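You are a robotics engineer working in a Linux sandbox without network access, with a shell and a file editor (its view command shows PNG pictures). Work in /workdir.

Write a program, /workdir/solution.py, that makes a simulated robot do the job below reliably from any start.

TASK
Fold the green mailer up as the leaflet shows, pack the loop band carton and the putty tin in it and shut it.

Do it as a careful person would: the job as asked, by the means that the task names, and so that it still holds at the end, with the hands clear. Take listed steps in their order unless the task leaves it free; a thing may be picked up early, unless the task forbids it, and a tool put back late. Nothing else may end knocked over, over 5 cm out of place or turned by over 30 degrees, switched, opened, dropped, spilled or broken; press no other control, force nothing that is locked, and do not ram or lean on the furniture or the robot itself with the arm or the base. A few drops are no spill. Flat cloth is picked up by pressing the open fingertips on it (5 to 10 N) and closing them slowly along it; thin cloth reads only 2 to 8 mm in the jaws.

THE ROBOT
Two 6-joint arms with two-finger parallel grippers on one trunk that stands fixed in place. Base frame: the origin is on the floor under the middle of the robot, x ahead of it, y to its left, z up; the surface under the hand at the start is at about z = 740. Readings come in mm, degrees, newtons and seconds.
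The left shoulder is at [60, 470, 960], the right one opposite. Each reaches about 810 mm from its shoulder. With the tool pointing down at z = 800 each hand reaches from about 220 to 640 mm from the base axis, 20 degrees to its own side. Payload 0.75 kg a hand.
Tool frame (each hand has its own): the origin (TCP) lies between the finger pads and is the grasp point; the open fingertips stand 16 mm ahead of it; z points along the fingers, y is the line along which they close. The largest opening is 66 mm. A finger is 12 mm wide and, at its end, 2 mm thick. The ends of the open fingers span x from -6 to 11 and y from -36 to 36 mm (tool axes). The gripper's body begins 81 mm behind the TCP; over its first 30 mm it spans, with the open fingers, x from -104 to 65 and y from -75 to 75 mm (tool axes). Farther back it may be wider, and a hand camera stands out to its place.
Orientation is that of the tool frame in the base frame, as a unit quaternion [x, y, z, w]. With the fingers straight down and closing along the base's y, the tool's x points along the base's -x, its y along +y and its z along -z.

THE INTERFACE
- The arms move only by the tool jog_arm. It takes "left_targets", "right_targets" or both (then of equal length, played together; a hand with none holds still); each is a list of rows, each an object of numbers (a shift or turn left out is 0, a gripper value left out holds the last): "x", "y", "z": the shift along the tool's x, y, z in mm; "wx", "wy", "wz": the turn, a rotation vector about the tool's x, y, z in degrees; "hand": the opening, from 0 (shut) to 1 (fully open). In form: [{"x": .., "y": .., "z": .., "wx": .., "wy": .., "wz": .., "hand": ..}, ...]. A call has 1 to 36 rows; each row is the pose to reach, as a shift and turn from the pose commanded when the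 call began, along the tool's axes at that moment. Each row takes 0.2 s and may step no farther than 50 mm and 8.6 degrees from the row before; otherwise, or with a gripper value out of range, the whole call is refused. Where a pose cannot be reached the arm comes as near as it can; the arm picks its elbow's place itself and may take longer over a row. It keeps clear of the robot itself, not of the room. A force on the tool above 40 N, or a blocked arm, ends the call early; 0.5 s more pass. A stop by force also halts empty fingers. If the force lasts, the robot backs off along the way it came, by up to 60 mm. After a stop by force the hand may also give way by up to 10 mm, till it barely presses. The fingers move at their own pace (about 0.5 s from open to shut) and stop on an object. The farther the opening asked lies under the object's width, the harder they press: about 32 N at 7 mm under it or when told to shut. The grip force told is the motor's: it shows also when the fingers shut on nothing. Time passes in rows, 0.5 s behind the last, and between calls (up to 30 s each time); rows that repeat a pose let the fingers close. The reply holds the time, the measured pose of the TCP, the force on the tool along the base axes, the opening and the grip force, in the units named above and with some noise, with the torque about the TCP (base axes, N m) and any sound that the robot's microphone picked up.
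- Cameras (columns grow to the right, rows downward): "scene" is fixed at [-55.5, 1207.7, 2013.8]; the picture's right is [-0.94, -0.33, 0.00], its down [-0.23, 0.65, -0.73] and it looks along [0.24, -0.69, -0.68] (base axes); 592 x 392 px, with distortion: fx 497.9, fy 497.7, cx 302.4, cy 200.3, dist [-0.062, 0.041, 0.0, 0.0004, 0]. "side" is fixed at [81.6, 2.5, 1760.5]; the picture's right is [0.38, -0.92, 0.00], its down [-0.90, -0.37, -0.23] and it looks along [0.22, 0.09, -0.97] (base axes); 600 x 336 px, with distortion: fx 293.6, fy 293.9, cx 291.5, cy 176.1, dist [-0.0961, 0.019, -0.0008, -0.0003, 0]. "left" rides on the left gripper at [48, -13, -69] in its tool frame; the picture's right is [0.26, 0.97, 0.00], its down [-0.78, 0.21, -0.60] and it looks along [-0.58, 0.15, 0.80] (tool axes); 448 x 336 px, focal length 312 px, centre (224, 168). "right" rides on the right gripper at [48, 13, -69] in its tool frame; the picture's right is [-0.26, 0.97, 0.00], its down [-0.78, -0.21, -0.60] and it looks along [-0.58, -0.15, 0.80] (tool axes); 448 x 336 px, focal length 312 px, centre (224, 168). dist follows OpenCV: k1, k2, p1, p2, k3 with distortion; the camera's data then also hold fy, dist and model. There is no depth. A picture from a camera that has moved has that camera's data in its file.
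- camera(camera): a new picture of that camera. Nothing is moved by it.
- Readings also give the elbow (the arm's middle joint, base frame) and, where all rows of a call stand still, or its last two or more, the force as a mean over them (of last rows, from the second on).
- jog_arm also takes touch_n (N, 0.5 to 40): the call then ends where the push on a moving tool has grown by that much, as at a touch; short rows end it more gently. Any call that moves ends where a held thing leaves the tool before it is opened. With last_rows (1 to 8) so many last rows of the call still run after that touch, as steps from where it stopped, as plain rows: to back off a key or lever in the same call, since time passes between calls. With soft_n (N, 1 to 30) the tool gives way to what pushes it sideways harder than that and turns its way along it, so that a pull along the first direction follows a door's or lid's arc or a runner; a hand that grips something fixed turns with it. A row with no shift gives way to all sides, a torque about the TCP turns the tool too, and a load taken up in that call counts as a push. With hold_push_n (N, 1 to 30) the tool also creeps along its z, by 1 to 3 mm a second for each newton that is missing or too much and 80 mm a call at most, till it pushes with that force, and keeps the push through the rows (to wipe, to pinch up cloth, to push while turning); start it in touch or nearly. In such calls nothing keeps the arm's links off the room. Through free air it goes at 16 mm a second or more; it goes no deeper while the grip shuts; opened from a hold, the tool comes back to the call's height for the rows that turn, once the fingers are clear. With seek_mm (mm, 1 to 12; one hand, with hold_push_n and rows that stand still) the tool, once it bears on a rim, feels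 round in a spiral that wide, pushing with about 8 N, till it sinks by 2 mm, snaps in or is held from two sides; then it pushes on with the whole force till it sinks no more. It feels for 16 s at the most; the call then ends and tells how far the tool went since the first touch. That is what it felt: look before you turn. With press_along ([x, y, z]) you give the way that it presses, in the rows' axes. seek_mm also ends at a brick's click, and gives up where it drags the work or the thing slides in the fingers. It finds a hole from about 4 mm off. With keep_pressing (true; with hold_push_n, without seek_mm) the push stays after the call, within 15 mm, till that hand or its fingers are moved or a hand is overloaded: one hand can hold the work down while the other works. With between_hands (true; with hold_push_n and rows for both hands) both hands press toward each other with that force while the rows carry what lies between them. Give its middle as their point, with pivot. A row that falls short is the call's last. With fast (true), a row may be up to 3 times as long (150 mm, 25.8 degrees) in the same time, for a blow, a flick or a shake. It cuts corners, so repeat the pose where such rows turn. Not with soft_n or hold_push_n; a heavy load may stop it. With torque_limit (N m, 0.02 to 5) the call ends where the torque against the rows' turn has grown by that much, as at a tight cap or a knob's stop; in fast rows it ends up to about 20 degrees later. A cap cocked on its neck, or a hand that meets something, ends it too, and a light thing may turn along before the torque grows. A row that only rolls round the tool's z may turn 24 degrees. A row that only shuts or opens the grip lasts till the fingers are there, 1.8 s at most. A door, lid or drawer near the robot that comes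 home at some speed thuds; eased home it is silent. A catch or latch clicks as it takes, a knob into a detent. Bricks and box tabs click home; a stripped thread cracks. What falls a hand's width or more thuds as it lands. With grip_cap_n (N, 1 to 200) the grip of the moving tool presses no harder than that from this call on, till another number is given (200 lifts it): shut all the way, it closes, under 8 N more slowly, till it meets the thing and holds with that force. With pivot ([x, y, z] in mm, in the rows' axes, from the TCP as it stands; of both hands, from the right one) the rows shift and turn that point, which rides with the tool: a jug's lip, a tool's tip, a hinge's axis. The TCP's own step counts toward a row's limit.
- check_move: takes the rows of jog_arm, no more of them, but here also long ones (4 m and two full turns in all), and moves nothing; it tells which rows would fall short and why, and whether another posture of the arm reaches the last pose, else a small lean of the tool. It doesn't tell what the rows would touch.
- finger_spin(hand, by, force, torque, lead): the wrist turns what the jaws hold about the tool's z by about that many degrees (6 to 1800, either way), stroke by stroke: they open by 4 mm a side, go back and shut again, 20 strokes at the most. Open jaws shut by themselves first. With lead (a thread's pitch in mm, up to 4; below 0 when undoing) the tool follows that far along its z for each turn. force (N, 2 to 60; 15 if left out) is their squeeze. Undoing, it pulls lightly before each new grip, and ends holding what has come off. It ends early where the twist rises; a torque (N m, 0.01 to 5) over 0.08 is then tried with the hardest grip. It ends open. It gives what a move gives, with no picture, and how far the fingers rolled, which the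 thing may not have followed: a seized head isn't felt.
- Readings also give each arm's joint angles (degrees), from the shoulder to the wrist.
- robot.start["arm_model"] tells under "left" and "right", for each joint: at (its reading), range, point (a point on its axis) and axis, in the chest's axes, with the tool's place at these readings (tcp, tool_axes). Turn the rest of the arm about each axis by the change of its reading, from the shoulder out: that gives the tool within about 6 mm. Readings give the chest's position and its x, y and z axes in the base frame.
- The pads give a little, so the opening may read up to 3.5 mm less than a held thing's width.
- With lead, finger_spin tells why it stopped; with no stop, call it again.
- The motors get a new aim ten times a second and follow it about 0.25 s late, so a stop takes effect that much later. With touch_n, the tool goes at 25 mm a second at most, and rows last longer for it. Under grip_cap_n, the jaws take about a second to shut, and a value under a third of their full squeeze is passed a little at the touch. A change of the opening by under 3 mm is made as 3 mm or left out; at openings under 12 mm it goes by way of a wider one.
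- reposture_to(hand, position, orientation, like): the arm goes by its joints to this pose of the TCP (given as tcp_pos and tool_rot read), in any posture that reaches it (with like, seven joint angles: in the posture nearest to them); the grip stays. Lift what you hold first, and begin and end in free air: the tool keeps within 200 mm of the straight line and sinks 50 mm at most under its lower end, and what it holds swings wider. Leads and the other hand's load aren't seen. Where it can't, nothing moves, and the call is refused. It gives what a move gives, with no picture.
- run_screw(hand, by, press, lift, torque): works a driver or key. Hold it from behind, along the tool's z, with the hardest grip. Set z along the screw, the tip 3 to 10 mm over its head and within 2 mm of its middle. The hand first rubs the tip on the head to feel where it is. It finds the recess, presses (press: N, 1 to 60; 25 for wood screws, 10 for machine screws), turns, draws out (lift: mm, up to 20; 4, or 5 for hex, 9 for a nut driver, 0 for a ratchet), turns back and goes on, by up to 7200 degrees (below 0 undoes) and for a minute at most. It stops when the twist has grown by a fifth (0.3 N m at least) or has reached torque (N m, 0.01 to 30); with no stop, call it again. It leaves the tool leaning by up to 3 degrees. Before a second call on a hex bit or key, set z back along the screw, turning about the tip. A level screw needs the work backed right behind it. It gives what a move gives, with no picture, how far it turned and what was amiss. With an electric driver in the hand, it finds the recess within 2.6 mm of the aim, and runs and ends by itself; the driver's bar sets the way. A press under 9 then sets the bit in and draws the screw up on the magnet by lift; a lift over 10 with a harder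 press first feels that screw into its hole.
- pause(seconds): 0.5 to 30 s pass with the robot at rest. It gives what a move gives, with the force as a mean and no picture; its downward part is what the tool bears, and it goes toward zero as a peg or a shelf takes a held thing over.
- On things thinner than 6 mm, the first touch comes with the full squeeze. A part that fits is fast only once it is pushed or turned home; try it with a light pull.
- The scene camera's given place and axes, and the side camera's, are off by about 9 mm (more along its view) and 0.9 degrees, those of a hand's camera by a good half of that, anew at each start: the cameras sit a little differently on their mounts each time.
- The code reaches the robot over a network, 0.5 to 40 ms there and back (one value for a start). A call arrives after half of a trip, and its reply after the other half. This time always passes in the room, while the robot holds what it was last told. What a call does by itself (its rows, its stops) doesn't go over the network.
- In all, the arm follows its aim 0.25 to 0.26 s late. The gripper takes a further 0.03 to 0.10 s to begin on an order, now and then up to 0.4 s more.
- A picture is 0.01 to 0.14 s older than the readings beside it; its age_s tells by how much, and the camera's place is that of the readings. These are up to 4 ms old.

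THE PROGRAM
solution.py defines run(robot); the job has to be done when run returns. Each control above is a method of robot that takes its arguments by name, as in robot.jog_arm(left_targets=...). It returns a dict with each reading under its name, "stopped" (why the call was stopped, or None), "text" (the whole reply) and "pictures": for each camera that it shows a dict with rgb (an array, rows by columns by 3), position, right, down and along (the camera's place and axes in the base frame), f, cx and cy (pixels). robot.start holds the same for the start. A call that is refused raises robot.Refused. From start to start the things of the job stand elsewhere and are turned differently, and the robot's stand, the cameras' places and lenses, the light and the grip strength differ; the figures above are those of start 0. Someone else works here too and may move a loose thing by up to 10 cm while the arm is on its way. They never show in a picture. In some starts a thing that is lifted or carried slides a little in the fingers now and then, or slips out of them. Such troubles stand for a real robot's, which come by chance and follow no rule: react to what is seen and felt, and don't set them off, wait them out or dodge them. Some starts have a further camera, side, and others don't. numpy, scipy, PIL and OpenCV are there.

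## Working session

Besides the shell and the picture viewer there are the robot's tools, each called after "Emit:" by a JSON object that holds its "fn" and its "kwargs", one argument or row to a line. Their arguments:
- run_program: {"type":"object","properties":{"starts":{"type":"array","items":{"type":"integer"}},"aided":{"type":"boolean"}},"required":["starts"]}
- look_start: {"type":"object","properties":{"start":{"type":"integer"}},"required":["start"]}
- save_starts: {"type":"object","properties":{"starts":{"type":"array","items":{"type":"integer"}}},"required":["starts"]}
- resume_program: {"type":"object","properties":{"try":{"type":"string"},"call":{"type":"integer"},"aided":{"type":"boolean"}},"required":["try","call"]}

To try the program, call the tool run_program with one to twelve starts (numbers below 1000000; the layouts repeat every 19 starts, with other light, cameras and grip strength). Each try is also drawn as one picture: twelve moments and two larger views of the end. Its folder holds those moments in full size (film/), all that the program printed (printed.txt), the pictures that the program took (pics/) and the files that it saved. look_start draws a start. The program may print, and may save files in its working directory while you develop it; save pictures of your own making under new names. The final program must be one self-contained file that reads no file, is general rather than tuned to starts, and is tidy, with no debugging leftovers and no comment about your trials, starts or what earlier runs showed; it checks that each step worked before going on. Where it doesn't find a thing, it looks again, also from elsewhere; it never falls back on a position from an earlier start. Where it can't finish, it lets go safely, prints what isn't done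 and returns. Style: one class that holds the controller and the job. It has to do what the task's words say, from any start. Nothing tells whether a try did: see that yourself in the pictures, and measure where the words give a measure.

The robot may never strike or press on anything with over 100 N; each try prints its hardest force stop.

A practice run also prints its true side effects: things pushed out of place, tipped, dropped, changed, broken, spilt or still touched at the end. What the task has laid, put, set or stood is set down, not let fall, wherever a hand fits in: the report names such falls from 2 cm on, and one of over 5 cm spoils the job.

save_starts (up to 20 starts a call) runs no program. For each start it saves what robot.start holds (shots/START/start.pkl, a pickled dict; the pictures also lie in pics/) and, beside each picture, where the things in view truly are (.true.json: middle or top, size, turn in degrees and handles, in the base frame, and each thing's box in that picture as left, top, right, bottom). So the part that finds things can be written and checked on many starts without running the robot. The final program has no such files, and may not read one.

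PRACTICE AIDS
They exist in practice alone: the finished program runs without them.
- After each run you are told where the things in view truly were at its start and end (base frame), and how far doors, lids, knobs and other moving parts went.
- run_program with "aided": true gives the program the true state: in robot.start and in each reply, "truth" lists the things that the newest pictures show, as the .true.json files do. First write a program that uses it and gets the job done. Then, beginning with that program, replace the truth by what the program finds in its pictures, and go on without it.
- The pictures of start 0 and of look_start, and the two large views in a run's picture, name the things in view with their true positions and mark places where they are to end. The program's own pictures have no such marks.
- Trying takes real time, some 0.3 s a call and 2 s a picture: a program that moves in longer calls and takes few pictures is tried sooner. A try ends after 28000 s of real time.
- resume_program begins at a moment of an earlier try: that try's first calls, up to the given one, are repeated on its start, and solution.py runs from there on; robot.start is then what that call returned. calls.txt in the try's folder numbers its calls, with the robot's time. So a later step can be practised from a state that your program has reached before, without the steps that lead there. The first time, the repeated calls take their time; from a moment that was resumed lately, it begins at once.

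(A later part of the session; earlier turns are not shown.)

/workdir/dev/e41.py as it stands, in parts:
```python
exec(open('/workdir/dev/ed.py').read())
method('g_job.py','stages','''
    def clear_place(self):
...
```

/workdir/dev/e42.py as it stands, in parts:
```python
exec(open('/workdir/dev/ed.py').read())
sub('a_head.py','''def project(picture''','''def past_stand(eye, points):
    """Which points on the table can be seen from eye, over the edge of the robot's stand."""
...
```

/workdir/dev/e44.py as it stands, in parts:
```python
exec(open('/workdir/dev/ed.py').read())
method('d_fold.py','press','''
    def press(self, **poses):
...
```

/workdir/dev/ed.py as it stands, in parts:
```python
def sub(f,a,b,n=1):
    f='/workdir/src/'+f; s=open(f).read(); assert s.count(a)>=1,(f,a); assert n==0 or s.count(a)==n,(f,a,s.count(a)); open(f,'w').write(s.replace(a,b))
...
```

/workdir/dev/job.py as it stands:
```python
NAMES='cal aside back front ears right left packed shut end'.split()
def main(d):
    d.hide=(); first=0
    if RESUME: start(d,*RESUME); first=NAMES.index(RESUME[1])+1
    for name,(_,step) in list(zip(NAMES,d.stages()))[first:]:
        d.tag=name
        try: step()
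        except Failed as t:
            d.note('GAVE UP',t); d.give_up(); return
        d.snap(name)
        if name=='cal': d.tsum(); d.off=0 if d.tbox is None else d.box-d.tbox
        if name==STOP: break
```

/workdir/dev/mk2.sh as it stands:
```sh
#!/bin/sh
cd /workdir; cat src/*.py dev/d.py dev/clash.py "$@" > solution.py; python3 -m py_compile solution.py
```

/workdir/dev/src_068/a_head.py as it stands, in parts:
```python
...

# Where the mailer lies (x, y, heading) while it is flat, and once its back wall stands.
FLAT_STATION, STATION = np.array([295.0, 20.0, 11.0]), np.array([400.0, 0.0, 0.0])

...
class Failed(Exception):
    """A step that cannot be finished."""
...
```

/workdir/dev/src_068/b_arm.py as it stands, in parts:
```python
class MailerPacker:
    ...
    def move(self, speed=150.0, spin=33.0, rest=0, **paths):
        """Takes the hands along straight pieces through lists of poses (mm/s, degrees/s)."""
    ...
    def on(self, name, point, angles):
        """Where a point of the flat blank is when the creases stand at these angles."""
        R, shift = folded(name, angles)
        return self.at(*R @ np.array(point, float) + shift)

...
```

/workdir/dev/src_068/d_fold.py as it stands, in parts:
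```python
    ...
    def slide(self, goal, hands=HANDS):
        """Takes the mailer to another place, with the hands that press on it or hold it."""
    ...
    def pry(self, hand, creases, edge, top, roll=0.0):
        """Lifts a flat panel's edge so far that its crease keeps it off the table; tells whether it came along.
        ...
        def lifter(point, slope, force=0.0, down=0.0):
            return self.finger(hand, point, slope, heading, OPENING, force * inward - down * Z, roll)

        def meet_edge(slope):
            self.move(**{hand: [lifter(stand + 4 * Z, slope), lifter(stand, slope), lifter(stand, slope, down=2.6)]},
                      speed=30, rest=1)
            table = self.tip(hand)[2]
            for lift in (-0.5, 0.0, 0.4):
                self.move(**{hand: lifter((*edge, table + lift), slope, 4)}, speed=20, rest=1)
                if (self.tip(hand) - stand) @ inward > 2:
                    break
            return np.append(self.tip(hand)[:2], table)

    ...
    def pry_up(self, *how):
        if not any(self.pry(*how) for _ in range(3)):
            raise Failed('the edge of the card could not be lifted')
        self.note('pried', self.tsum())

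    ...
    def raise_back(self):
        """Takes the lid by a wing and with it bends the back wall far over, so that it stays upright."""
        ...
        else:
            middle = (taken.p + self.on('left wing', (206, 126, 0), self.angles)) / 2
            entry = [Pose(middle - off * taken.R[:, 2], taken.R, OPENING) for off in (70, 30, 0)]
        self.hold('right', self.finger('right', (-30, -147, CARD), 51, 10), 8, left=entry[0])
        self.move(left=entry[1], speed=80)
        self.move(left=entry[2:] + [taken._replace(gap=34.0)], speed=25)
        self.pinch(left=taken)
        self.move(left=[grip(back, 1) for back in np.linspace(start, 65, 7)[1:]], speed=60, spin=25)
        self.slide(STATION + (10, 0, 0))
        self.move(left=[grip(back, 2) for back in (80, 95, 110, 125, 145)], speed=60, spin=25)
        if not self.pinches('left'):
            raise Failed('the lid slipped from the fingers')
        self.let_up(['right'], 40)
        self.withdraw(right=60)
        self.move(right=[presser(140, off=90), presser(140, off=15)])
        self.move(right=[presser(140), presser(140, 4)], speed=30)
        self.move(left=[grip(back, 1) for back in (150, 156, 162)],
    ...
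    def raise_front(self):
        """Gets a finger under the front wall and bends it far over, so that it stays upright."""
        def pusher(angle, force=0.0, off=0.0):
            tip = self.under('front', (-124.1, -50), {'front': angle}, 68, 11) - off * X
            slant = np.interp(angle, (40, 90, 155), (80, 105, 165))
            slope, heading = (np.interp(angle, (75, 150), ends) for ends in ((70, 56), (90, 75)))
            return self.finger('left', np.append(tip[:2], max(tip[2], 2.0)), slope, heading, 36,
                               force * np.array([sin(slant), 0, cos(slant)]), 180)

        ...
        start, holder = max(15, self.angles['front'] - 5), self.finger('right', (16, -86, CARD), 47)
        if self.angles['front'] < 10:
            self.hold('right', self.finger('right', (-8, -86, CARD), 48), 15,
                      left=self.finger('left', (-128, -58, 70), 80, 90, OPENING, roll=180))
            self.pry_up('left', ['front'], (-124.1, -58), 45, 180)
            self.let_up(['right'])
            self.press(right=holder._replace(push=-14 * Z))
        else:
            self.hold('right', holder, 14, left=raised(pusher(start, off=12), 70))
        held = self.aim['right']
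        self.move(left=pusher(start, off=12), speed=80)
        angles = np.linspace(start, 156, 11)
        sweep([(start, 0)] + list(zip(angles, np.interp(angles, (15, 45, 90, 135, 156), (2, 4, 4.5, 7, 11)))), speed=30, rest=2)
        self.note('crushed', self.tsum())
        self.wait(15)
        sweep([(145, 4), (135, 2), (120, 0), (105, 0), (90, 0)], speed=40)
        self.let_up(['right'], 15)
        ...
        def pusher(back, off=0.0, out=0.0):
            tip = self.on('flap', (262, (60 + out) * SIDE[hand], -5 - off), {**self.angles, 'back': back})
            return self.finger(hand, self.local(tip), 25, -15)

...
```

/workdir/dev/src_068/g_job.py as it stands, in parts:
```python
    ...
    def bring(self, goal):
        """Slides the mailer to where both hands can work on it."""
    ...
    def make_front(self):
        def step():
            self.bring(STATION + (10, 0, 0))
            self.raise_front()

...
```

```bash
cd /workdir; cat src/f_pack.py; cat dev/final.py; cat dev/t26.py; cat dev/go.sh; cat dev/ed.py
```

```text
    # ---------------------------------------------------------------- the carton and the tin

    def over_floor(self, place):
        return (np.abs(self.local(place[:3])[:2]) < (62, 98)).all()

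    def spot_item(self, item, picture):
        """The best fit of a thing's place (x, y, z, heading) in a picture, and how good it is."""
        (eye, axes), best = picture['camera'], (None, 0.0)
        for patch in patches(tint(picture['rgb'], item) * picture['usable'] > 1):
            ray = rays_of(picture, axes, patch.mean(0))[0]
            spot = eye + ray * (TABLE + 15 - eye[2]) / min(ray[2], -0.01)
            if 140 < spot[0] < 760 and abs(spot[1]) < 620:
                floor = TABLE + CARD * self.over_floor(spot)
                fit = (fit_carton if item is CARTON else fit_tin)(
                    picture, patch, lambda x: (turns(Z, x[:, 3]), x[:, :3]), [*spot[:2], floor, 0], [28, 28, 0, 90 * (item is CARTON)])
                best = max(best, fit, key=lambda fit: fit[1])
        return best

    def look_at(self, spot, distance):
        """A picture of a spot on the table, taken with the hand of that side; None if it is out of reach."""
        hand = 'left' if spot[1] > 0 else 'right'
        for tilt in (-20, 0, 20):
            pose = self.view_pose(hand, np.array([*spot[:2], TABLE]), distance, tilt, 0, 0)
            if self.joints_for(hand, pose) is not None and self.room(pose) > 20:
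                self.travel(hand, pose)
                return self.look(hand)
        return None

    def travel(self, hand, goal):
        """Takes one hand to a pose, over the mailer, with the other hand out of the way."""
        if abs(self.aim[OTHER[hand]].p[1]) < 300:
            self.swing(**{OTHER[hand]: self.park_pose(OTHER[hand])})
        self.swing(**{hand: goal})

    def find(self, item):
        """Looks for a thing where it was last seen, then farther and farther from there."""
        last = self.places.get(item.name, (330, 330 if item is CARTON else -330))[:2]
        spots = [(x, y * side) for x, y in SEARCH_SPOTS for side in (1, -1)]
        for spot in [last] + sorted(spots, key=lambda spot: np.hypot(*np.subtract(spot, last))):
            for distance, enough in ((380, 0.6), (280, 0.35)):
                picture = self.look_at(spot, distance)
                spot, quality = self.spot_item(item, picture) if picture else (None, 0.0)
                self.note('look', item.name, spot, quality, self.titem(item))
                if quality < 0.25:
                    break
                if quality > enough:
                    self.places[item.name] = spot
                    return spot
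        raise Failed(f'the {item.name} was not found')

    @staticmethod
    def corners(item, place):
        return place[:3] + item.corners @ turn(place[3] * Z).T

    @staticmethod
    def item_grip(item, place, tilt, gap=OPENING):
        """The pose that grips a thing at this place; the hand leans away from its camera's side."""
        frame = turn(place[3] * Z)
        return Pose(place[:3] + frame @ [-item.offset, 0, 4.5], frame @ turn(-tilt * Y) @ tool_axes(-Z, X), gap)

    def ease(self, hand, pose):
        """How much room a pose has: to the stand and the mailer, and to the ends of the joints' ranges."""
        joints = [self.joints_for(hand, raised(pose, lift)) for lift in (0, 80)]
        if any(q is None for q in joints):
            return -np.inf
        spare = np.degrees(np.minimum(joints - JOINT_MIN - [0, 0, 0.2, 0, 0, 0], JOINT_MAX - joints)).min()
        return min(self.room(pose), self.card_room([pose], 30)[0], spare, 15)

    def draw_out(self, hand, item, place, toward):
        """Slides a thing that the open hand cannot get at toward a spot with more room, with a finger on its top."""
        top, way = place[:3] + ITEM_HEIGHT * Z, np.append(toward - place[:2], 0)
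        way *= min(1.0, 60 / (np.linalg.norm(way) + 1e-6))
        pose = max((Pose(top, self.view_pose(hand, top, 0, tilt, heading, 0).R, 0.0)
                    for tilt in (0, -15, 15, -30, 30, 42) for heading in (0, 35, -35)),
                   key=lambda pose: min(self.ease(hand, pose), self.ease(hand, pose._replace(p=top + way))))
        if self.ease(hand, pose) < 5:
            raise Failed(f'the {item.name} lies out of reach')
        self.travel(hand, raised(pose, 80))
        self.press(**{hand: pose._replace(push=-4 * Z)})
        self.move(**{hand: pose._replace(p=top + way, push=way / 40 - 4 * Z)}, speed=40, rest=1)
        self.let_up([hand], 80)
        self.places[item.name] = top + way

    def take(self, item, goals):
        """Grips a thing in a way that suits one of the goals; gives the hand, its tilt and that goal."""
        for _ in range(6):
            place = self.find(item)
            hand = 'left' if place[1] > 0 else 'right'
            choices = [(place + [0, 0, 0, spin], tilt, goal) for tilt in (10, 0, 16) for goal in goals(hand)
                       for spin in range(0, 360, item.alike)]
            place, tilt, goal = max(choices, key=lambda c: min(self.ease(hand, self.item_grip(item, p, c[1])) for p in c[::2])
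                                    - 0.01 * self.roll_between(hand, *(self.item_grip(item, p, c[1]) for p in c[::2])))
            grip = self.item_grip(item, place, tilt)
            if self.ease(hand, grip) < 9:
                self.draw_out(hand, item, place, goal[:2] if self.over_floor(place) else (310, 320 * SIDE[hand]))
                continue
            peek = grip._replace(p=grip.p + 85 * Z + (item.offset + 35 - tilt) * turn(place[3] * Z)[:, 0])
            if self.joints_for(hand, peek) is None or min(self.room(peek), self.card_room([peek], 30)[0]) < 10:
                peek = raised(grip, 85)
            self.travel(hand, peek)
            seen, quality = self.spot_item(item, self.look(hand))
            self.note('peek', seen, quality, 'grip', place, tilt, goal, self.titem(item))
            if quality < 0.4 or np.linalg.norm(seen[:2] - place[:2]) > 12:
                self.move(**{hand: raised(peek, 60)})
                continue
            place = np.append(seen[:3], place[3] + (item is CARTON) * ((seen[3] - place[3] + 90) % 180 - 90))
            grip = self.item_grip(item, place, tilt)
            self.move(**{hand: raised(grip, 50)})
            self.move(**{hand: grip}, speed=60, rest=1)
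            if self.pose(hand).p[2] < grip.p[2] + 5:
                self.move(**{hand: grip._replace(gap=item.width - 6)}, rest=4)
                self.note('gripped', self.reading[hand + '_gripper_width'], self.reading[hand + '_finger_force'])
                if self.holds(hand, item):
                    return hand, tilt, goal
            self.let_go(hand, OPENING)
        raise Failed(f'the {item.name} could not be gripped')

    def roll_between(self, hand, a, b):
        qa, qb = self.joints_for(hand, a), self.joints_for(hand, b)
        return 0.0 if qa is None or qb is None else np.degrees(abs(qa[5] - qb[5]))

    def holds(self, hand, item):
        return abs(self.reading[hand + '_gripper_width'] - item.width + 1) < 4.5 and self.reading[hand + '_finger_force'] > 6

    def let_go(self, hand, gap, height=110):
        here = self.aim[hand]._replace(gap=gap)
        self.move(**{hand: here}, rest=3)
        self.move(**{hand: here._replace(p=np.append(here.p[:2], TABLE + height))}, speed=100)
        self.move(**{hand: self.aim[hand]._replace(gap=OPENING)}, rest=2)

    def route(self, start, goal):
        """The poses by which a thing is carried: low over the table, round the lid and over the side wall."""
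        def at(pose, height, aside=0.0):
            v = self.local(pose.p)[1]
            return pose._replace(p=np.append(pose.p[:2], TABLE + height) + self.way(0, np.sign(v) * max(aside - abs(v), 0), 0))

        if self.angles['back'] < 30:
            return [at(start, 32), at(goal, 32)]
        if abs(self.local(start.p)[1]) < 190:
            return [at(start, 88), at(goal, 88)]
        gate = goal._replace(p=self.at(self.local(goal.p)[0], np.sign(self.local(start.p)[1]), 0))
        return [at(start, 32), at(start, 36, 275), at(gate, 40, 275), at(gate, 88, 175), at(goal, 88)]

    def carry(self, item, goals):
        """Picks a thing up and sets it down at a goal; tells whether it stayed in the fingers."""
        hand, tilt, goal = self.take(item, goals)
        down = self.item_grip(item, goal, tilt, item.width - 6)
        self.load = hand, item, [self.aim[hand]]
        for pose in self.route(self.aim[hand], down):
            if self.holds(hand, item):
                self.swing(**{hand: pose})
                self.load[2].append(pose)
        if self.holds(hand, item):
            shift = (self.slid(hand, item, tilt) if item is CARTON else 0.0) * turn(goal[3] * Z)[:, 0]
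            self.move(**{hand: [pose._replace(p=pose.p - shift) for pose in (self.aim[hand], down)]}, speed=50, rest=1)
        kept, self.load = self.holds(hand, item), None
        self.note('carried', kept, self.pose(hand).p - down.p, self.titem(item))
        self.places[item.name] = self.pose(hand).p
        self.let_go(hand, item.width + 8)
        return kept

    def put_back(self):
        """Takes the carried thing back along its way and sets it down where it was."""
        (hand, item, poses), self.load = self.load, None
        if self.holds(hand, item):
            self.move(**{hand: poses[::-1]}, speed=80, rest=1)
        self.let_go(hand, item.width + 8)

    def slid(self, hand, item, tilt):
        """How far a held thing lies along its length from where it was gripped."""
        picture, pose = self.look(hand), self.pose(hand)
        frame = pose.R @ self.item_grip(item, np.zeros(4), tilt).R.T

        def poses(x):
            return frame @ turns(Y, x[:, 3]), pose.p + ([item.offset, 0, -4.5] + x[:, :3]) @ frame.T

        fits = [fit_carton(picture, patch, poses, [0, 0, 0, 0], [16, 0, 8, 12])
                for patch in patches(tint(picture['rgb'], item) > 1)]
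        shift, quality = max(fits, key=lambda fit: fit[1], default=(None, 0.0))
        self.note('slid', shift, quality)
        return shift[0] - np.clip(shift[0], -2, 2) if quality > 0.2 else 0.0

    def clutter(self, item, spot):
        """The share of a patch of table, large enough for a thing, that does not look bare."""
        picture = self.look_at(spot, 330)
        if picture is None:
            return 1.0
        extent = item.corners.max(0) + 12
        patch = np.array([(x, y, 0) for x in np.arange(-extent[0], extent[0], 3) for y in np.arange(-extent[1], extent[1], 3)])
        pixels = project(picture, *picture['camera'], patch + [*spot, TABLE])
        shades = np.log([sample(picture['rgb'][..., k].astype(float), pixels) + 10 for k in range(3)]).T
        return np.mean(np.abs(shades - np.median(shades, 0)).max(1) > 0.5)

    def set_aside(self, item):
        """Moves a thing that lies where the hands will sweep while they fold."""
        for _ in range(5):
            place = self.find(item)
            x, y, _ = np.abs(self.corners(item, place)).T
            if not (((y < 292) & (x < 555)) | ((y < 385) & (352 < x) & (x < 550))).any():
                return
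            clutter = {}
            for x, y in item.spots:
                spot = x, y * np.sign(place[1])
                clutter[spot] = self.clutter(item, spot)
                if clutter[spot] < 0.01:
                    break
            self.note('clutter', clutter)
            spot = min(clutter, key=clutter.get)
            goals = [np.array([*spot, TABLE, spin]) for spin in range(0, 360, item.alike)]
            self.attempt(lambda: self.carry(item, lambda hand: goals))
        raise Failed(f'the {item.name} could not be moved out of the way')

    def pack(self, item):
        """Sets a thing down on the mailer's floor, on the side that is still free."""
        def berths(hand):
            u, v = item.berth
            others = [self.local(self.places[name][:3])[1] for name in self.packed]
            return [np.append(self.at(u, v * (-np.sign(others[0]) if others else SIDE[hand]), CARD), self.box[2])]

        self.carry(item, berths)

    def lies_inside(self, item):
        """Whether a thing lies on the mailer's floor, clear of where the flap and the wings go."""
        corners = np.array([self.local(corner) for corner in self.corners(item, self.find(item))])
        self.note('packed', corners.min(0), corners.max(0))
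        return corners[:, 0].min() > -55 and corners[:, 0].max() < 64 and np.abs(corners[:, 1]).max() < 82
"""builds the final solution from src: drops the development notes"""
import glob,re,sys,ast
s=''.join(open(f).read() for f in sorted(glob.glob('/workdir/src/*.py')))
s="".join(l for l in s.splitlines(True) if not re.match(r"\s*(if [^:]*: )?self\.(note|located|shot)\(",l))
s=re.sub(r'\n\n\n(    \S)',r'\n\n\1',s)
s=s.replace("except Failed as trouble:\n            self.retreat()","except Failed:\n            self.retreat()")
assert not re.search(r'tsum|titem|\.note|\.shot',s); ast.parse(s)
open(sys.argv[1] if len(sys.argv)>1 else '/workdir/solution.py','w').write(s)
print(len(s.splitlines()),'lines; longest',max(map(len,s.splitlines())))
exec(open('/workdir/dev/dry.py').read())
class D2(Dry):
    def play(s,plan):
        fr=[f for f in _i.stack()[2:] if f.function not in('move','swing','withdraw','press','hold','let_up','<module>')]
        where=' '.join(f'{f.function}:{f.lineno}' for f in fr[:2][::-1]) if fr else 'top'
        for h,rows in plan.items():
            def st(p):
                body = p.p + (HAND_HULL - TIP) @ p.R.T
                tips = p.p + np.outer(np.sign(HAND_HULL[:, 1]) * (p.gap / 2 + 2), p.R[:, 1])
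                pts = np.linspace(tips, body, 13).reshape(-1, 3)
                return np.maximum(pts[:, 0] - STAND_FRONT, pts[:, 2] - STAND_TOP).min(), body[:,2].min()-TABLE
            r=np.array([st(p) for p,_,_ in rows])
            if r[:,0].min()<18: print('  ',where,h,'stand',r[:,0].min().round(),'row',r[:,0].argmin(),len(r))
            s.aim[h]=rows[-1][0]
        return 0
    def pinches(s,h): return True
    def wait(s,t): pass
    def inspect(s,*a,**k): pass
if __name__=='__main__':
  for box in ((395,0,0),(403,4,-4),(410,0,0)):
    print(box); d=D2(box,{'back':89,'front':12}); d.raise_front()
    d=D2(box,{'back':89}); d.pry_up=lambda *a:d.pry(*a); d.raise_front()
#!/bin/sh
# dev/go.sh [RUN SNAP] [STOP]
cd /workdir
if [ $# -ge 2 ]; then echo "RESUME=('$1','$2'); STOP='$3'"; else echo "RESUME=None; STOP='$1'"; fi > dev/cfg.py
sh dev/mk2.sh dev/h.py dev/job.py dev/cfg.py
def sub(f,a,b,n=1):
    f='/workdir/src/'+f; s=open(f).read(); assert s.count(a)>=1,(f,a); assert n==0 or s.count(a)==n,(f,a,s.count(a)); open(f,'w').write(s.replace(a,b))
def method(f,name,new):
    import re
    f='/workdir/src/'+f; s=open(f).read(); i=s.index(f'    def {name}(')
    m=re.search(r'\n    (def |@static|# -----)',s[i+5:]); j=i+5+m.start()+1 if m else len(s)
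    open(f,'w').write(s[:i]+(new.strip('\n')+'\n'+('\n' if m else '') if new.strip() else '')+s[j:])
```

```bash
cd /workdir; cat dev/e30.py; python3 dev/t26.py
```

```text
def trial(self,variant):
    hand='left'; creases=['front']; edge=(-124.1,-58); roll=180
    inward = -np.array([*PANELS[creases[-1]].outward, 0.0])
    heading, stand = 90 * inward[0], np.array([*edge, 0.5]) - 4 * inward
    def fw(): self.tsum(); return self.ta.get('FW',0)
    def lifter(point, slope, force=0.0, down=0.0):
        return self.finger(hand, point, slope, heading, OPENING, force * inward - down * Z, roll)
    def meet_edge(slope):
        self.move(**{hand: [lifter(stand + 4 * Z, slope), lifter(stand, slope), lifter(stand, slope, down=2.6)]}, speed=30, rest=1)
        table = self.tip(hand)[2]; t0=self.tip(hand)
        for lift,down in ((-0.5,0),(0,0),(0.4,0)) if variant==0 else ((-0.5,1.5),(-0.5,0),(0.3,0)):
            self.move(**{hand: lifter((*edge, table + lift), slope, 4, down)}, speed=20, rest=1)
            if (self.tip(hand) - stand) @ inward > 2: break
        out.append('[%.1f u%.1f dz%.1f d%.1f fw%.1f]'%(table,self.tip(hand)[0]-edge[0],self.tip(hand)[2]-table,down,fw()))
        return np.append(self.tip(hand)[:2], table)
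    out=[]
    self.move(**{hand: lifter(stand + 8 * Z, 80)}, speed=100)
    touch = meet_edge(80)
    for height in np.arange(3, 7.1) if variant<2 else np.arange(2,7.1):
        self.move(**{hand: lifter(touch + height * Z, 80, 4)}, speed=20)
        if self.tip(hand)[2] > touch[2] + (2 if variant<2 else 1.5): break
    risen=self.tip(hand)[2]-touch[2]
    out.append('top %.1f (h%d z%.1f)'%(fw(),height,risen))
    if variant==0:
        self.move(**{hand: [lifter(touch + 2.5 * Z, 80)] * 2 + [lifter(stand + 2.5 * Z, 80)]}, speed=10)
    else:
        self.move(**{hand: [lifter(touch + (2+k/4) * Z, 80, k) for k in (4,4,3,2,1,0)] + [lifter(stand + 2 * Z, 80)]}, speed=10)
    out.append('res %.1f'%fw())
    meet_edge(72)
    self.move(**{hand:lifter(stand+2*Z-4*inward,72)},speed=20)
    self.note('V',variant,' '.join(out),self.tsum())
def main(d):
    d.hide=('BW','RBE','LBE'); start(d,'068_start44','back')
    d.hold('right', d.finger('right', (-8, -86, CARD), 48), 15, left=d.finger('left', (-128, -58, 70), 80, 90, OPENING, roll=180))
    for k in range(5):
        for v in (0,1,2): trial(d,v)
(395, 0, 0)
   raise_front:1200 left stand 3.0 row 4 5
   raise_front:1202 sweep:1187 left stand 7.0 row 0 33
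   pry:1047 meet_edge:1030 left stand 13.0 row 2 5
   pry:1047 meet_edge:1034 left stand 15.0 row 0 3
   <lambda>:22 pry:1053 left stand 17.0 row 0 15
   <lambda>:22 pry:1059 left stand 16.0 row 8 9
   raise_front:1200 left stand 3.0 row 1 2
   raise_front:1202 sweep:1187 left stand 7.0 row 0 33
(403, 4, -4)
   raise_front:1200 left stand 4.0 row 4 5
   raise_front:1202 sweep:1187 left stand 10.0 row 0 33
   pry:1047 meet_edge:1030 left stand 15.0 row 2 5
   pry:1047 meet_edge:1034 left stand 17.0 row 0 3
   <lambda>:22 pry:1059 left stand 16.0 row 8 9
   raise_front:1200 left stand 4.0 row 1 2
   raise_front:1202 sweep:1187 left stand 10.0 row 0 33
(410, 0, 0)
   raise_front:1200 left stand 11.0 row 4 5
   raise_front:1202 sweep:1187 left stand 14.0 row 0 33
   raise_front:1200 left stand 11.0 row 1 2
   raise_front:1202 sweep:1187 left stand 14.0 row 0 33
```

```bash
cd /workdir; cat > /tmp/ed1.py <<'E'
exec(open('/workdir/dev/ed.py').read())
sub('d_fold.py',"""            for lift in (-0.5, 0.0, 0.4):
                self.move(**{hand: lifter((*edge, table + lift), slope, 4)}, speed=20, rest=1)""",
"""            for lift, down in ((-0.5, 1.5), (-0.5, 0.0), (0.3, 0.0)):
                self.move(**{hand: lifter((*edge, table + lift), slope, 4, down)}, speed=20, rest=1)""")
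sub('d_fold.py',"""        self.move(**{hand: [lifter(touch + 2.5 * Z, 80)] * 2 + [lifter(stand + 2.5 * Z, 80)]}, speed=10)
""","""        easing = [lifter(touch + (2 + force / 4) * Z, 80, force) for force in (4, 4, 3, 2, 1, 0)]
        self.move(**{hand: easing + [lifter(stand + 2 * Z, 80)]}, speed=10)
""")
sub('d_fold.py',"for _ in range(3)):\n            raise Failed('the edge","for _ in range(4)):\n            raise Failed('the edge")
sub('d_fold.py',"self.slide(STATION + (10, 0, 0))","self.slide(FRONT_STATION)")
sub('g_job.py',"self.bring(STATION + (10, 0, 0))","self.bring(FRONT_STATION)")
sub('d_fold.py',"pusher(start, off=12)","pusher(start, off=9)",2)
sub('a_head.py',"""# Where the mailer lies (x, y, heading) while it is flat, and once its back wall stands.
FLAT_STATION, STATION = np.array([295.0, 20.0, 11.0]), np.array([400.0, 0.0, 0.0])""",
"""# Where the mailer lies (x, y, heading) while it is flat, while its front wall is raised, and from then on.
FLAT_STATION, FRONT_STATION, STATION = np.array([(295.0, 20.0, 11.0), (415.0, 0.0, 0.0), (400.0, 0.0, 0.0)])""")
E
python3 /tmp/ed1.py; cat dev/dry.py; sed -i 's/((395,0,0),(403,4,-4),(410,0,0))/((401,0,0),(408,4,-4),(415,0,0))/' dev/t26.py; python3 dev/t26.py
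```

```text
exec(open('/workdir/dev/core.py').read())
import inspect as _i
class _R:
    def __init__(s,d): s.d=d
    def pause(s,**k): return s.d.reading
class Dry(MailerPacker):
    lim=6
    def __init__(s,box,angles={}):
        MailerPacker.__init__(s,stub(16).robot); s.robot=_R(s); s.box=np.array(box,float); s.angles.update(angles); s.lines={}; s.T=0
        s.aim={h:s.park_pose(h) for h in HANDS}
    def note(s,*a): pass
    def tsum(s): return ''
    def shot(s,*a,**k): pass
    def locate(s,*a,**k): pass
    def pose(s,h): return s.aim[h] if h in s.aim and hasattr(s,'lines') else MailerPacker.pose(s,h)
    def joints(s,h): return s.joints_for(h,s.aim[h]) if hasattr(s,'lines') else MailerPacker.joints(s,h)
    def motor_rows(s,h,poses): return [(p,0,0) for p in poses]
    def play(s,plan):
        fr=[f for f in _i.stack()[2:] if f.function not in('move','swing','withdraw','press','hold','let_up','<module>')]
        where=' '.join(f'{f.function}:{f.lineno}' for f in fr[:2][::-1]) if fr else 'top'
        n=len(next(iter(plan.values()))); s.T+=n*0.2+0.5; bad={}
        for k in list(range(0,n,2))+[n-1]:
            for h,rows in plan.items(): s.aim[h]=rows[k][0]
            for h in plan:
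                p=s.aim[h]; j=jmargin(h,p)
                if j<0: q=inverse(h,p.p-p.R@TIP,p.R); bad[h[0]+' joints']=min(bad.get(h[0]+' joints',(99,)),(j,fmt(np.degrees(q)) if q is not None else ''))
                for g,a,b in card_gap(s,p,s.angles,('table',)):
                    if g<s.lim and (a!='finger' or (s.fingers and b not in s.touch and g<2)): key=f'{h[0]} {a}/{b}'; bad[key]=min(bad.get(key,(99,)),(g,k/n))
            g,a,b=hand_gap(s.aim['left'],s.aim['right'])
            if g<20: bad['hh']=min(bad.get('hh',(99,)),(g,a+'/'+b))
        if bad: print(where,'; '.join(f'{k} {fmt(v[0])} ({fmt(v[1],1)})' for k,v in bad.items()))
        return 0
    fingers=False; touch=()
(401, 0, 0)
   raise_front:1201 left stand 10.0 row 4 5
   raise_front:1203 sweep:1188 left stand 11.0 row 0 33
   <lambda>:22 pry:1060 left stand 18.0 row 8 9
   raise_front:1201 left stand 10.0 row 1 2
   raise_front:1203 sweep:1188 left stand 11.0 row 0 33
(408, 4, -4)
   raise_front:1201 left stand 11.0 row 4 5
   raise_front:1203 sweep:1188 left stand 11.0 row 0 33
   raise_front:1201 left stand 11.0 row 1 2
   raise_front:1203 sweep:1188 left stand 11.0 row 0 33
(415, 0, 0)
   raise_front:1201 left stand 16.0 row 4 5
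   raise_front:1201 left stand 16.0 row 1 2
```

```bash
cd /workdir; cat > dev/t28.py <<'E'
exec(open('/workdir/dev/dry.py').read())
class D2(Dry):
    def pinches(s,h): return True
    def wait(s,t): pass
    def inspect(s,*a,**k): pass
for x in (410,415,422):
    FRONT_STATION=np.array([x,0.,0.])
    print('---',x); d=D2(FLAT_STATION); d.pry_up=lambda *a:d.pry(*a); d.raise_back(); d.raise_front()
E
python3 dev/t28.py; sh dev/go.sh; python3 dev/fake.py 3 5
```

```text
--- 410
raise_front:1193 hh 14 (housing/cam)
raise_front:1193 r housing/right wing 4 (0.8); hh 17 (rail/rail)
raise_front:1193 r housing/right wing 4 (0.0)
<lambda>:8 pry:1039 hh 17 (rail/rail)
pry:1040 meet_edge:1030 hh 14 (housing/cam)
pry:1040 meet_edge:1034 hh 11 (housing/cam)
<lambda>:8 pry:1042 hh 13 (housing/cam)
<lambda>:8 pry:1046 hh 13 (housing/cam)
<lambda>:8 pry:1054 r housing/right wing 5 (0.0)
<lambda>:8 pry:1060 r housing/right wing 5 (0.0)
raise_front:1196 r housing/right wing 4 (0.8)
raise_front:1197 r housing/right wing 2 (0.5); r motor/right wing 5 (0.5)
raise_front:1197 r housing/right wing 2 (0.0); r motor/right wing 5 (0.0)
raise_front:1203 sweep:1188 r housing/right wing 4 (0.0); r motor/right wing 5 (0.0)
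raise_front:1206 sweep:1188 r housing/right wing 4 (0.0); r motor/right wing 5 (0.0)
raise_front:1207 r housing/right wing 2 (0.8); r motor/right wing 5 (0.0)
--- 415
raise_back:1161 r joints -1 (34,59,34,25,85,2)
raise_front:1193 hh 14 (housing/cam)
raise_front:1193 r housing/right wing 4 (0.8); hh 17 (rail/rail)
raise_front:1193 r housing/right wing 4 (0.0)
<lambda>:8 pry:1039 hh 17 (rail/rail)
pry:1040 meet_edge:1030 hh 14 (housing/cam)
pry:1040 meet_edge:1034 hh 11 (housing/cam)
<lambda>:8 pry:1042 hh 13 (housing/cam)
<lambda>:8 pry:1046 hh 13 (housing/cam)
<lambda>:8 pry:1054 r housing/right wing 5 (0.0)
<lambda>:8 pry:1060 r housing/right wing 5 (0.0)
raise_front:1196 r housing/right wing 4 (0.8)
raise_front:1197 r housing/right wing 2 (0.5); r motor/right wing 5 (0.5)
raise_front:1197 r housing/right wing 2 (0.0); r motor/right wing 5 (0.0)
raise_front:1203 sweep:1188 r housing/right wing 4 (0.0); r motor/right wing 5 (0.0)
raise_front:1206 sweep:1188 r housing/right wing 4 (0.0); r motor/right wing 5 (0.0)
raise_front:1207 r housing/right wing 2 (0.8); r motor/right wing 5 (0.0)
--- 422
raise_back:1161 r joints -7 (34,63,28,25,88,3)
raise_back:1170 r joints -4 (31,54,31,25,95,3)
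raise_front:1193 hh 14 (housing/cam)
raise_front:1193 r housing/right wing 4 (0.8); hh 17 (rail/rail)
raise_front:1193 r housing/right wing 4 (0.0)
<lambda>:8 pry:1039 hh 17 (rail/rail)
pry:1040 meet_edge:1030 hh 14 (housing/cam)
pry:1040 meet_edge:1034 hh 11 (housing/cam)
<lambda>:8 pry:1042 hh 13 (housing/cam)
<lambda>:8 pry:1046 hh 13 (housing/cam)
<lambda>:8 pry:1054 r housing/right wing 5 (0.0)
<lambda>:8 pry:1060 r housing/right wing 5 (0.0)
raise_front:1196 r housing/right wing 4 (0.8)
raise_front:1197 r housing/right wing 2 (0.5); r motor/right wing 5 (0.5)
raise_front:1197 r housing/right wing 2 (0.0); r motor/right wing 5 (0.0)
raise_front:1203 sweep:1188 r housing/right wing 4 (0.0); r motor/right wing 5 (0.0)
raise_front:1206 sweep:1188 r housing/right wing 4 (0.0); r motor/right wing 5 (0.0)
raise_front:1207 r housing/right wing 2 (0.8); r motor/right wing 5 (0.0)
calls 350 pics 64 sim s 742 cpu 51
349 LOC 402,-4,-1 d  sh 0.86 FW=88(0) BW=86(0) L=88(0) TF=93(0) LFE=91(0) LBE=90(0) LOW=88(0) LWT=89(0) LIW=92(0) LLW=88(0) RFE=90(0) RBE=90(0) ROW=84(0) RWT=90(0) RIW=92
349 SNAP shut
350 SNAP end
```

```bash
cd /workdir; python3 dev/final.py /tmp/final.py; python3 -m pyflakes /tmp/final.py 2>&1 | head; sed -n 296,330p /tmp/final.py; cat > /tmp/unused.py <<'E'
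import ast,sys,re
s=open('/tmp/final.py').read(); t=ast.parse(s)
for f in ast.walk(t):
    if isinstance(f,ast.FunctionDef):
        st={n.id for n in ast.walk(f) if isinstance(n,ast.Name) and isinstance(n.ctx,ast.Store)}
        ld={n.id for n in ast.walk(f) if isinstance(n,ast.Name) and isinstance(n.ctx,ast.Load)}
        ar={a.arg for a in f.args.args+f.args.kwonlyargs}
        u=(st|ar)-ld-{'_','self'}
        if u: print(f.name,u)
        if len(re.findall(r'\b'+f.name+r'\b',s))<2: print('unused fn',f.name)
for n in t.body:
    if isinstance(n,ast.Assign):
        for x in ast.walk(n.targets[0]):
            if isinstance(x,ast.Name) and len(re.findall(r'\b'+x.id+r'\b',s))<2: print('unused const',x.id)
for a in set(re.findall(r'self\.(\w+) =',s)):
    if len(re.findall(r'self\.'+a+r'\b',s))<2: print('attr',a)
print([ (i+1,len(l)) for i,l in enumerate(s.splitlines()) if len(l)>130])
E
python3 /tmp/unused.py
```

```text
1781 lines; longest 137
python3.13: No module named pyflakes
    return origins[:, None] + points @ frames.transpose(0, 2, 1)


def fit_tin(picture, patch, poses, start, spans):
    """The pose at which the tin's picture holds a red patch and touches it from the most sides, and that share."""
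    far = patch[(patch @ COMPASS.T).argmax(0)]
    whole = ((far >= 2) & (far <= np.subtract(picture['rgb'].shape[1::-1], 3))).all(1)
    reach = (far * COMPASS).sum(1)[whole] + 0.3

    def score(x, slack):
        pixels = project(picture, *picture['camera'], placed(TIN.corners, *poses(x)))
        over = (reach - (pixels @ COMPASS[whole].T).max(1)) / slack
        return (1 - np.where(over > 0, over ** 2, np.minimum(over ** 2, 1))).sum(1) / len(COMPASS)

    return grid_search(score, start, spans)


def fit_carton(picture, patch, poses, start, spans):
    """The pose at which the print on the carton's top, yellow with a dark stripe, fits best near a patch, and how well."""
    light = cv2.GaussianBlur(picture['rgb'][..., 1].astype(np.float32), (0, 0), 0.7)
    level = np.percentile(light[patch[:, 1], patch[:, 0]], 70)
    yellow = np.clip(tint(picture['rgb'], CARTON) - 0.5, 0, 1) * np.clip(light / level, 0, 1)
    dark = np.clip(3.5 - 5 * light / level, 0, 1) * np.clip(1 - 3 * yellow, 0, 1) * np.clip(1 - 2 * picture['green'], 0, 1)
    u, v = PRINT_SPOTS[:, 0], PRINT_SPOTS[:, 1]
    on_top, striped = (np.abs(u) < 50) & (np.abs(v) < 25), v > 25 - STRIPE
    weights = np.where(on_top & ~striped, 1.0, -0.5), np.where(striped, np.where(on_top, 1.0, -0.5), 0.0)
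    fits = []
    for way in (1, -1):
        def score(x, slack):
            pixels = project(picture, *picture['camera'], placed(PRINT_SPOTS * [way, way, 1], *poses(x)))
            return sum(sample(cv2.GaussianBlur(np.float32(image * picture['usable']), (0, 0), slack / 3), pixels) @ weight
                       for image, weight in zip((yellow, dark), weights)) / on_top.sum()

        fits.append(grid_search(score, start, spans))
    return max(fits, key=lambda fit: fit[1])
unused fn run
unused fn __init__
[(845, 137), (1273, 137), (1355, 132), (1418, 135), (1659, 136)]
```

```bash
cd /workdir; awk 'length>124 {print FILENAME":"FNR": "$0}' src/*.py | grep -v "self.note"
```

```text
src/a_head.py:38: FINGER_SKIN = np.array([(x, side, 16 - s) for s in range(0, 66, 5) for x in (-1 - 0.33 * s, 9 + 0.22 * s) for side in (-1, 1)])
src/a_head.py:113: CARTON = Item('loop band carton', 50.0, np.array([(u, v, w) for u in (-50, 50) for v in (-25, 25) for w in (0, ITEM_HEIGHT)]),
src/a_head.py:116:                                         for w in (0, ITEM_HEIGHT)]), 30, 0.0, (-10, 36), ((588, 258), (285, 325), (588, 310)))
src/c_see.py:32:         profile = sample(picture['chroma'], pixels[:, None] + (shift[:, None] + np.arange(-2.5, 2.6, 0.5))[..., None] * normals[:, None])
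src/c_see.py:129:         """Looks at the mailer from above; if the pictures do not fit, again from elsewhere and with every crease in doubt."""
src/d_fold.py:108:         self.move(**{hand: [lifter(*stop) for stop in away] + [lifter(np.append(stand[:2], away[-1][0][2]) - 10 * inward, 72)],
src/d_fold.py:165:         self.press(**{hand: pose._replace(push=-(5 + (7 * np.linalg.norm(ways[hand]) + 5 * max(-ways[hand][0], 0)) / longest) * Z)
src/d_fold.py:177:                         tool_axes(self.way(*fingers), self.way(1, 0, 0)), 0.0, self.way(-force * sin(back), 0, force * cos(back)))
src/d_fold.py:251:         sweep([(start, 0)] + list(zip(angles, np.interp(angles, (15, 45, 90, 135, 156), (2, 4, 4.5, 7, 11)))), speed=30, rest=2)
src/d_fold.py:334:             gap = min(OPENING, ([tip[0] - (66 - tip[2]) * np.tan(np.radians(tilt)), (99.8 + astride) * side, 66] - tip) @ R[:, 1] * side)
src/e_shut.py:31:         self.move(**{hand: self.aim[hand]._replace(p=self.aim[hand].p + self.way(0, 70 * SIDE[hand], 30)) for hand in HANDS})
src/e_shut.py:45:         self.move(left=[self.flap_grip(bend, 45 if lid < 52 else 22) for bend in np.linspace(10, 99, 8)], speed=40, spin=25, rest=2)
src/e_shut.py:70:         for state in ((flap, lid, 0), (80, 40, 2), (100, 45, 4), (120, 50, 4.5), (120, 58, 3.5), (114, 66, 2.5), (110, 72, 2.5)):
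src/f_pack.py:16:                     picture, patch, lambda x: (turns(Z, x[:, 3]), x[:, :3]), [*spot[:2], floor, 0], [28, 28, 0, 90 * (item is CARTON)])
src/f_pack.py:92:             place, tilt, goal = max(choices, key=lambda c: min(self.ease(hand, self.item_grip(item, p, c[1])) for p in c[::2])
src/f_pack.py:124:         return abs(self.reading[hand + '_gripper_width'] - item.width + 1) < 4.5 and self.reading[hand + '_finger_force'] > 6
src/f_pack.py:136:             return pose._replace(p=np.append(pose.p[:2], TABLE + height) + self.way(0, np.sign(v) * max(aside - abs(v), 0), 0))
src/f_pack.py:190:         patch = np.array([(x, y, 0) for x in np.arange(-extent[0], extent[0], 3) for y in np.arange(-extent[1], extent[1], 3)])
src/g_job.py:39:                     [between('back', 0, 120), between('left wing', -40, 60), *(between(hand + ' back ear', -60, 10) for hand in HANDS)])
src/g_job.py:94:             self.repeat(f'the {hand} side is not rolled in', lambda: self.holding(OTHER[hand], self.make_ears, self.make_side),
src/g_job.py:95:                         lambda: self.rolled(hand) and self.clicks >= 2, [[dict(zip(creases, state)) for state in SIDE_STATES]])
```

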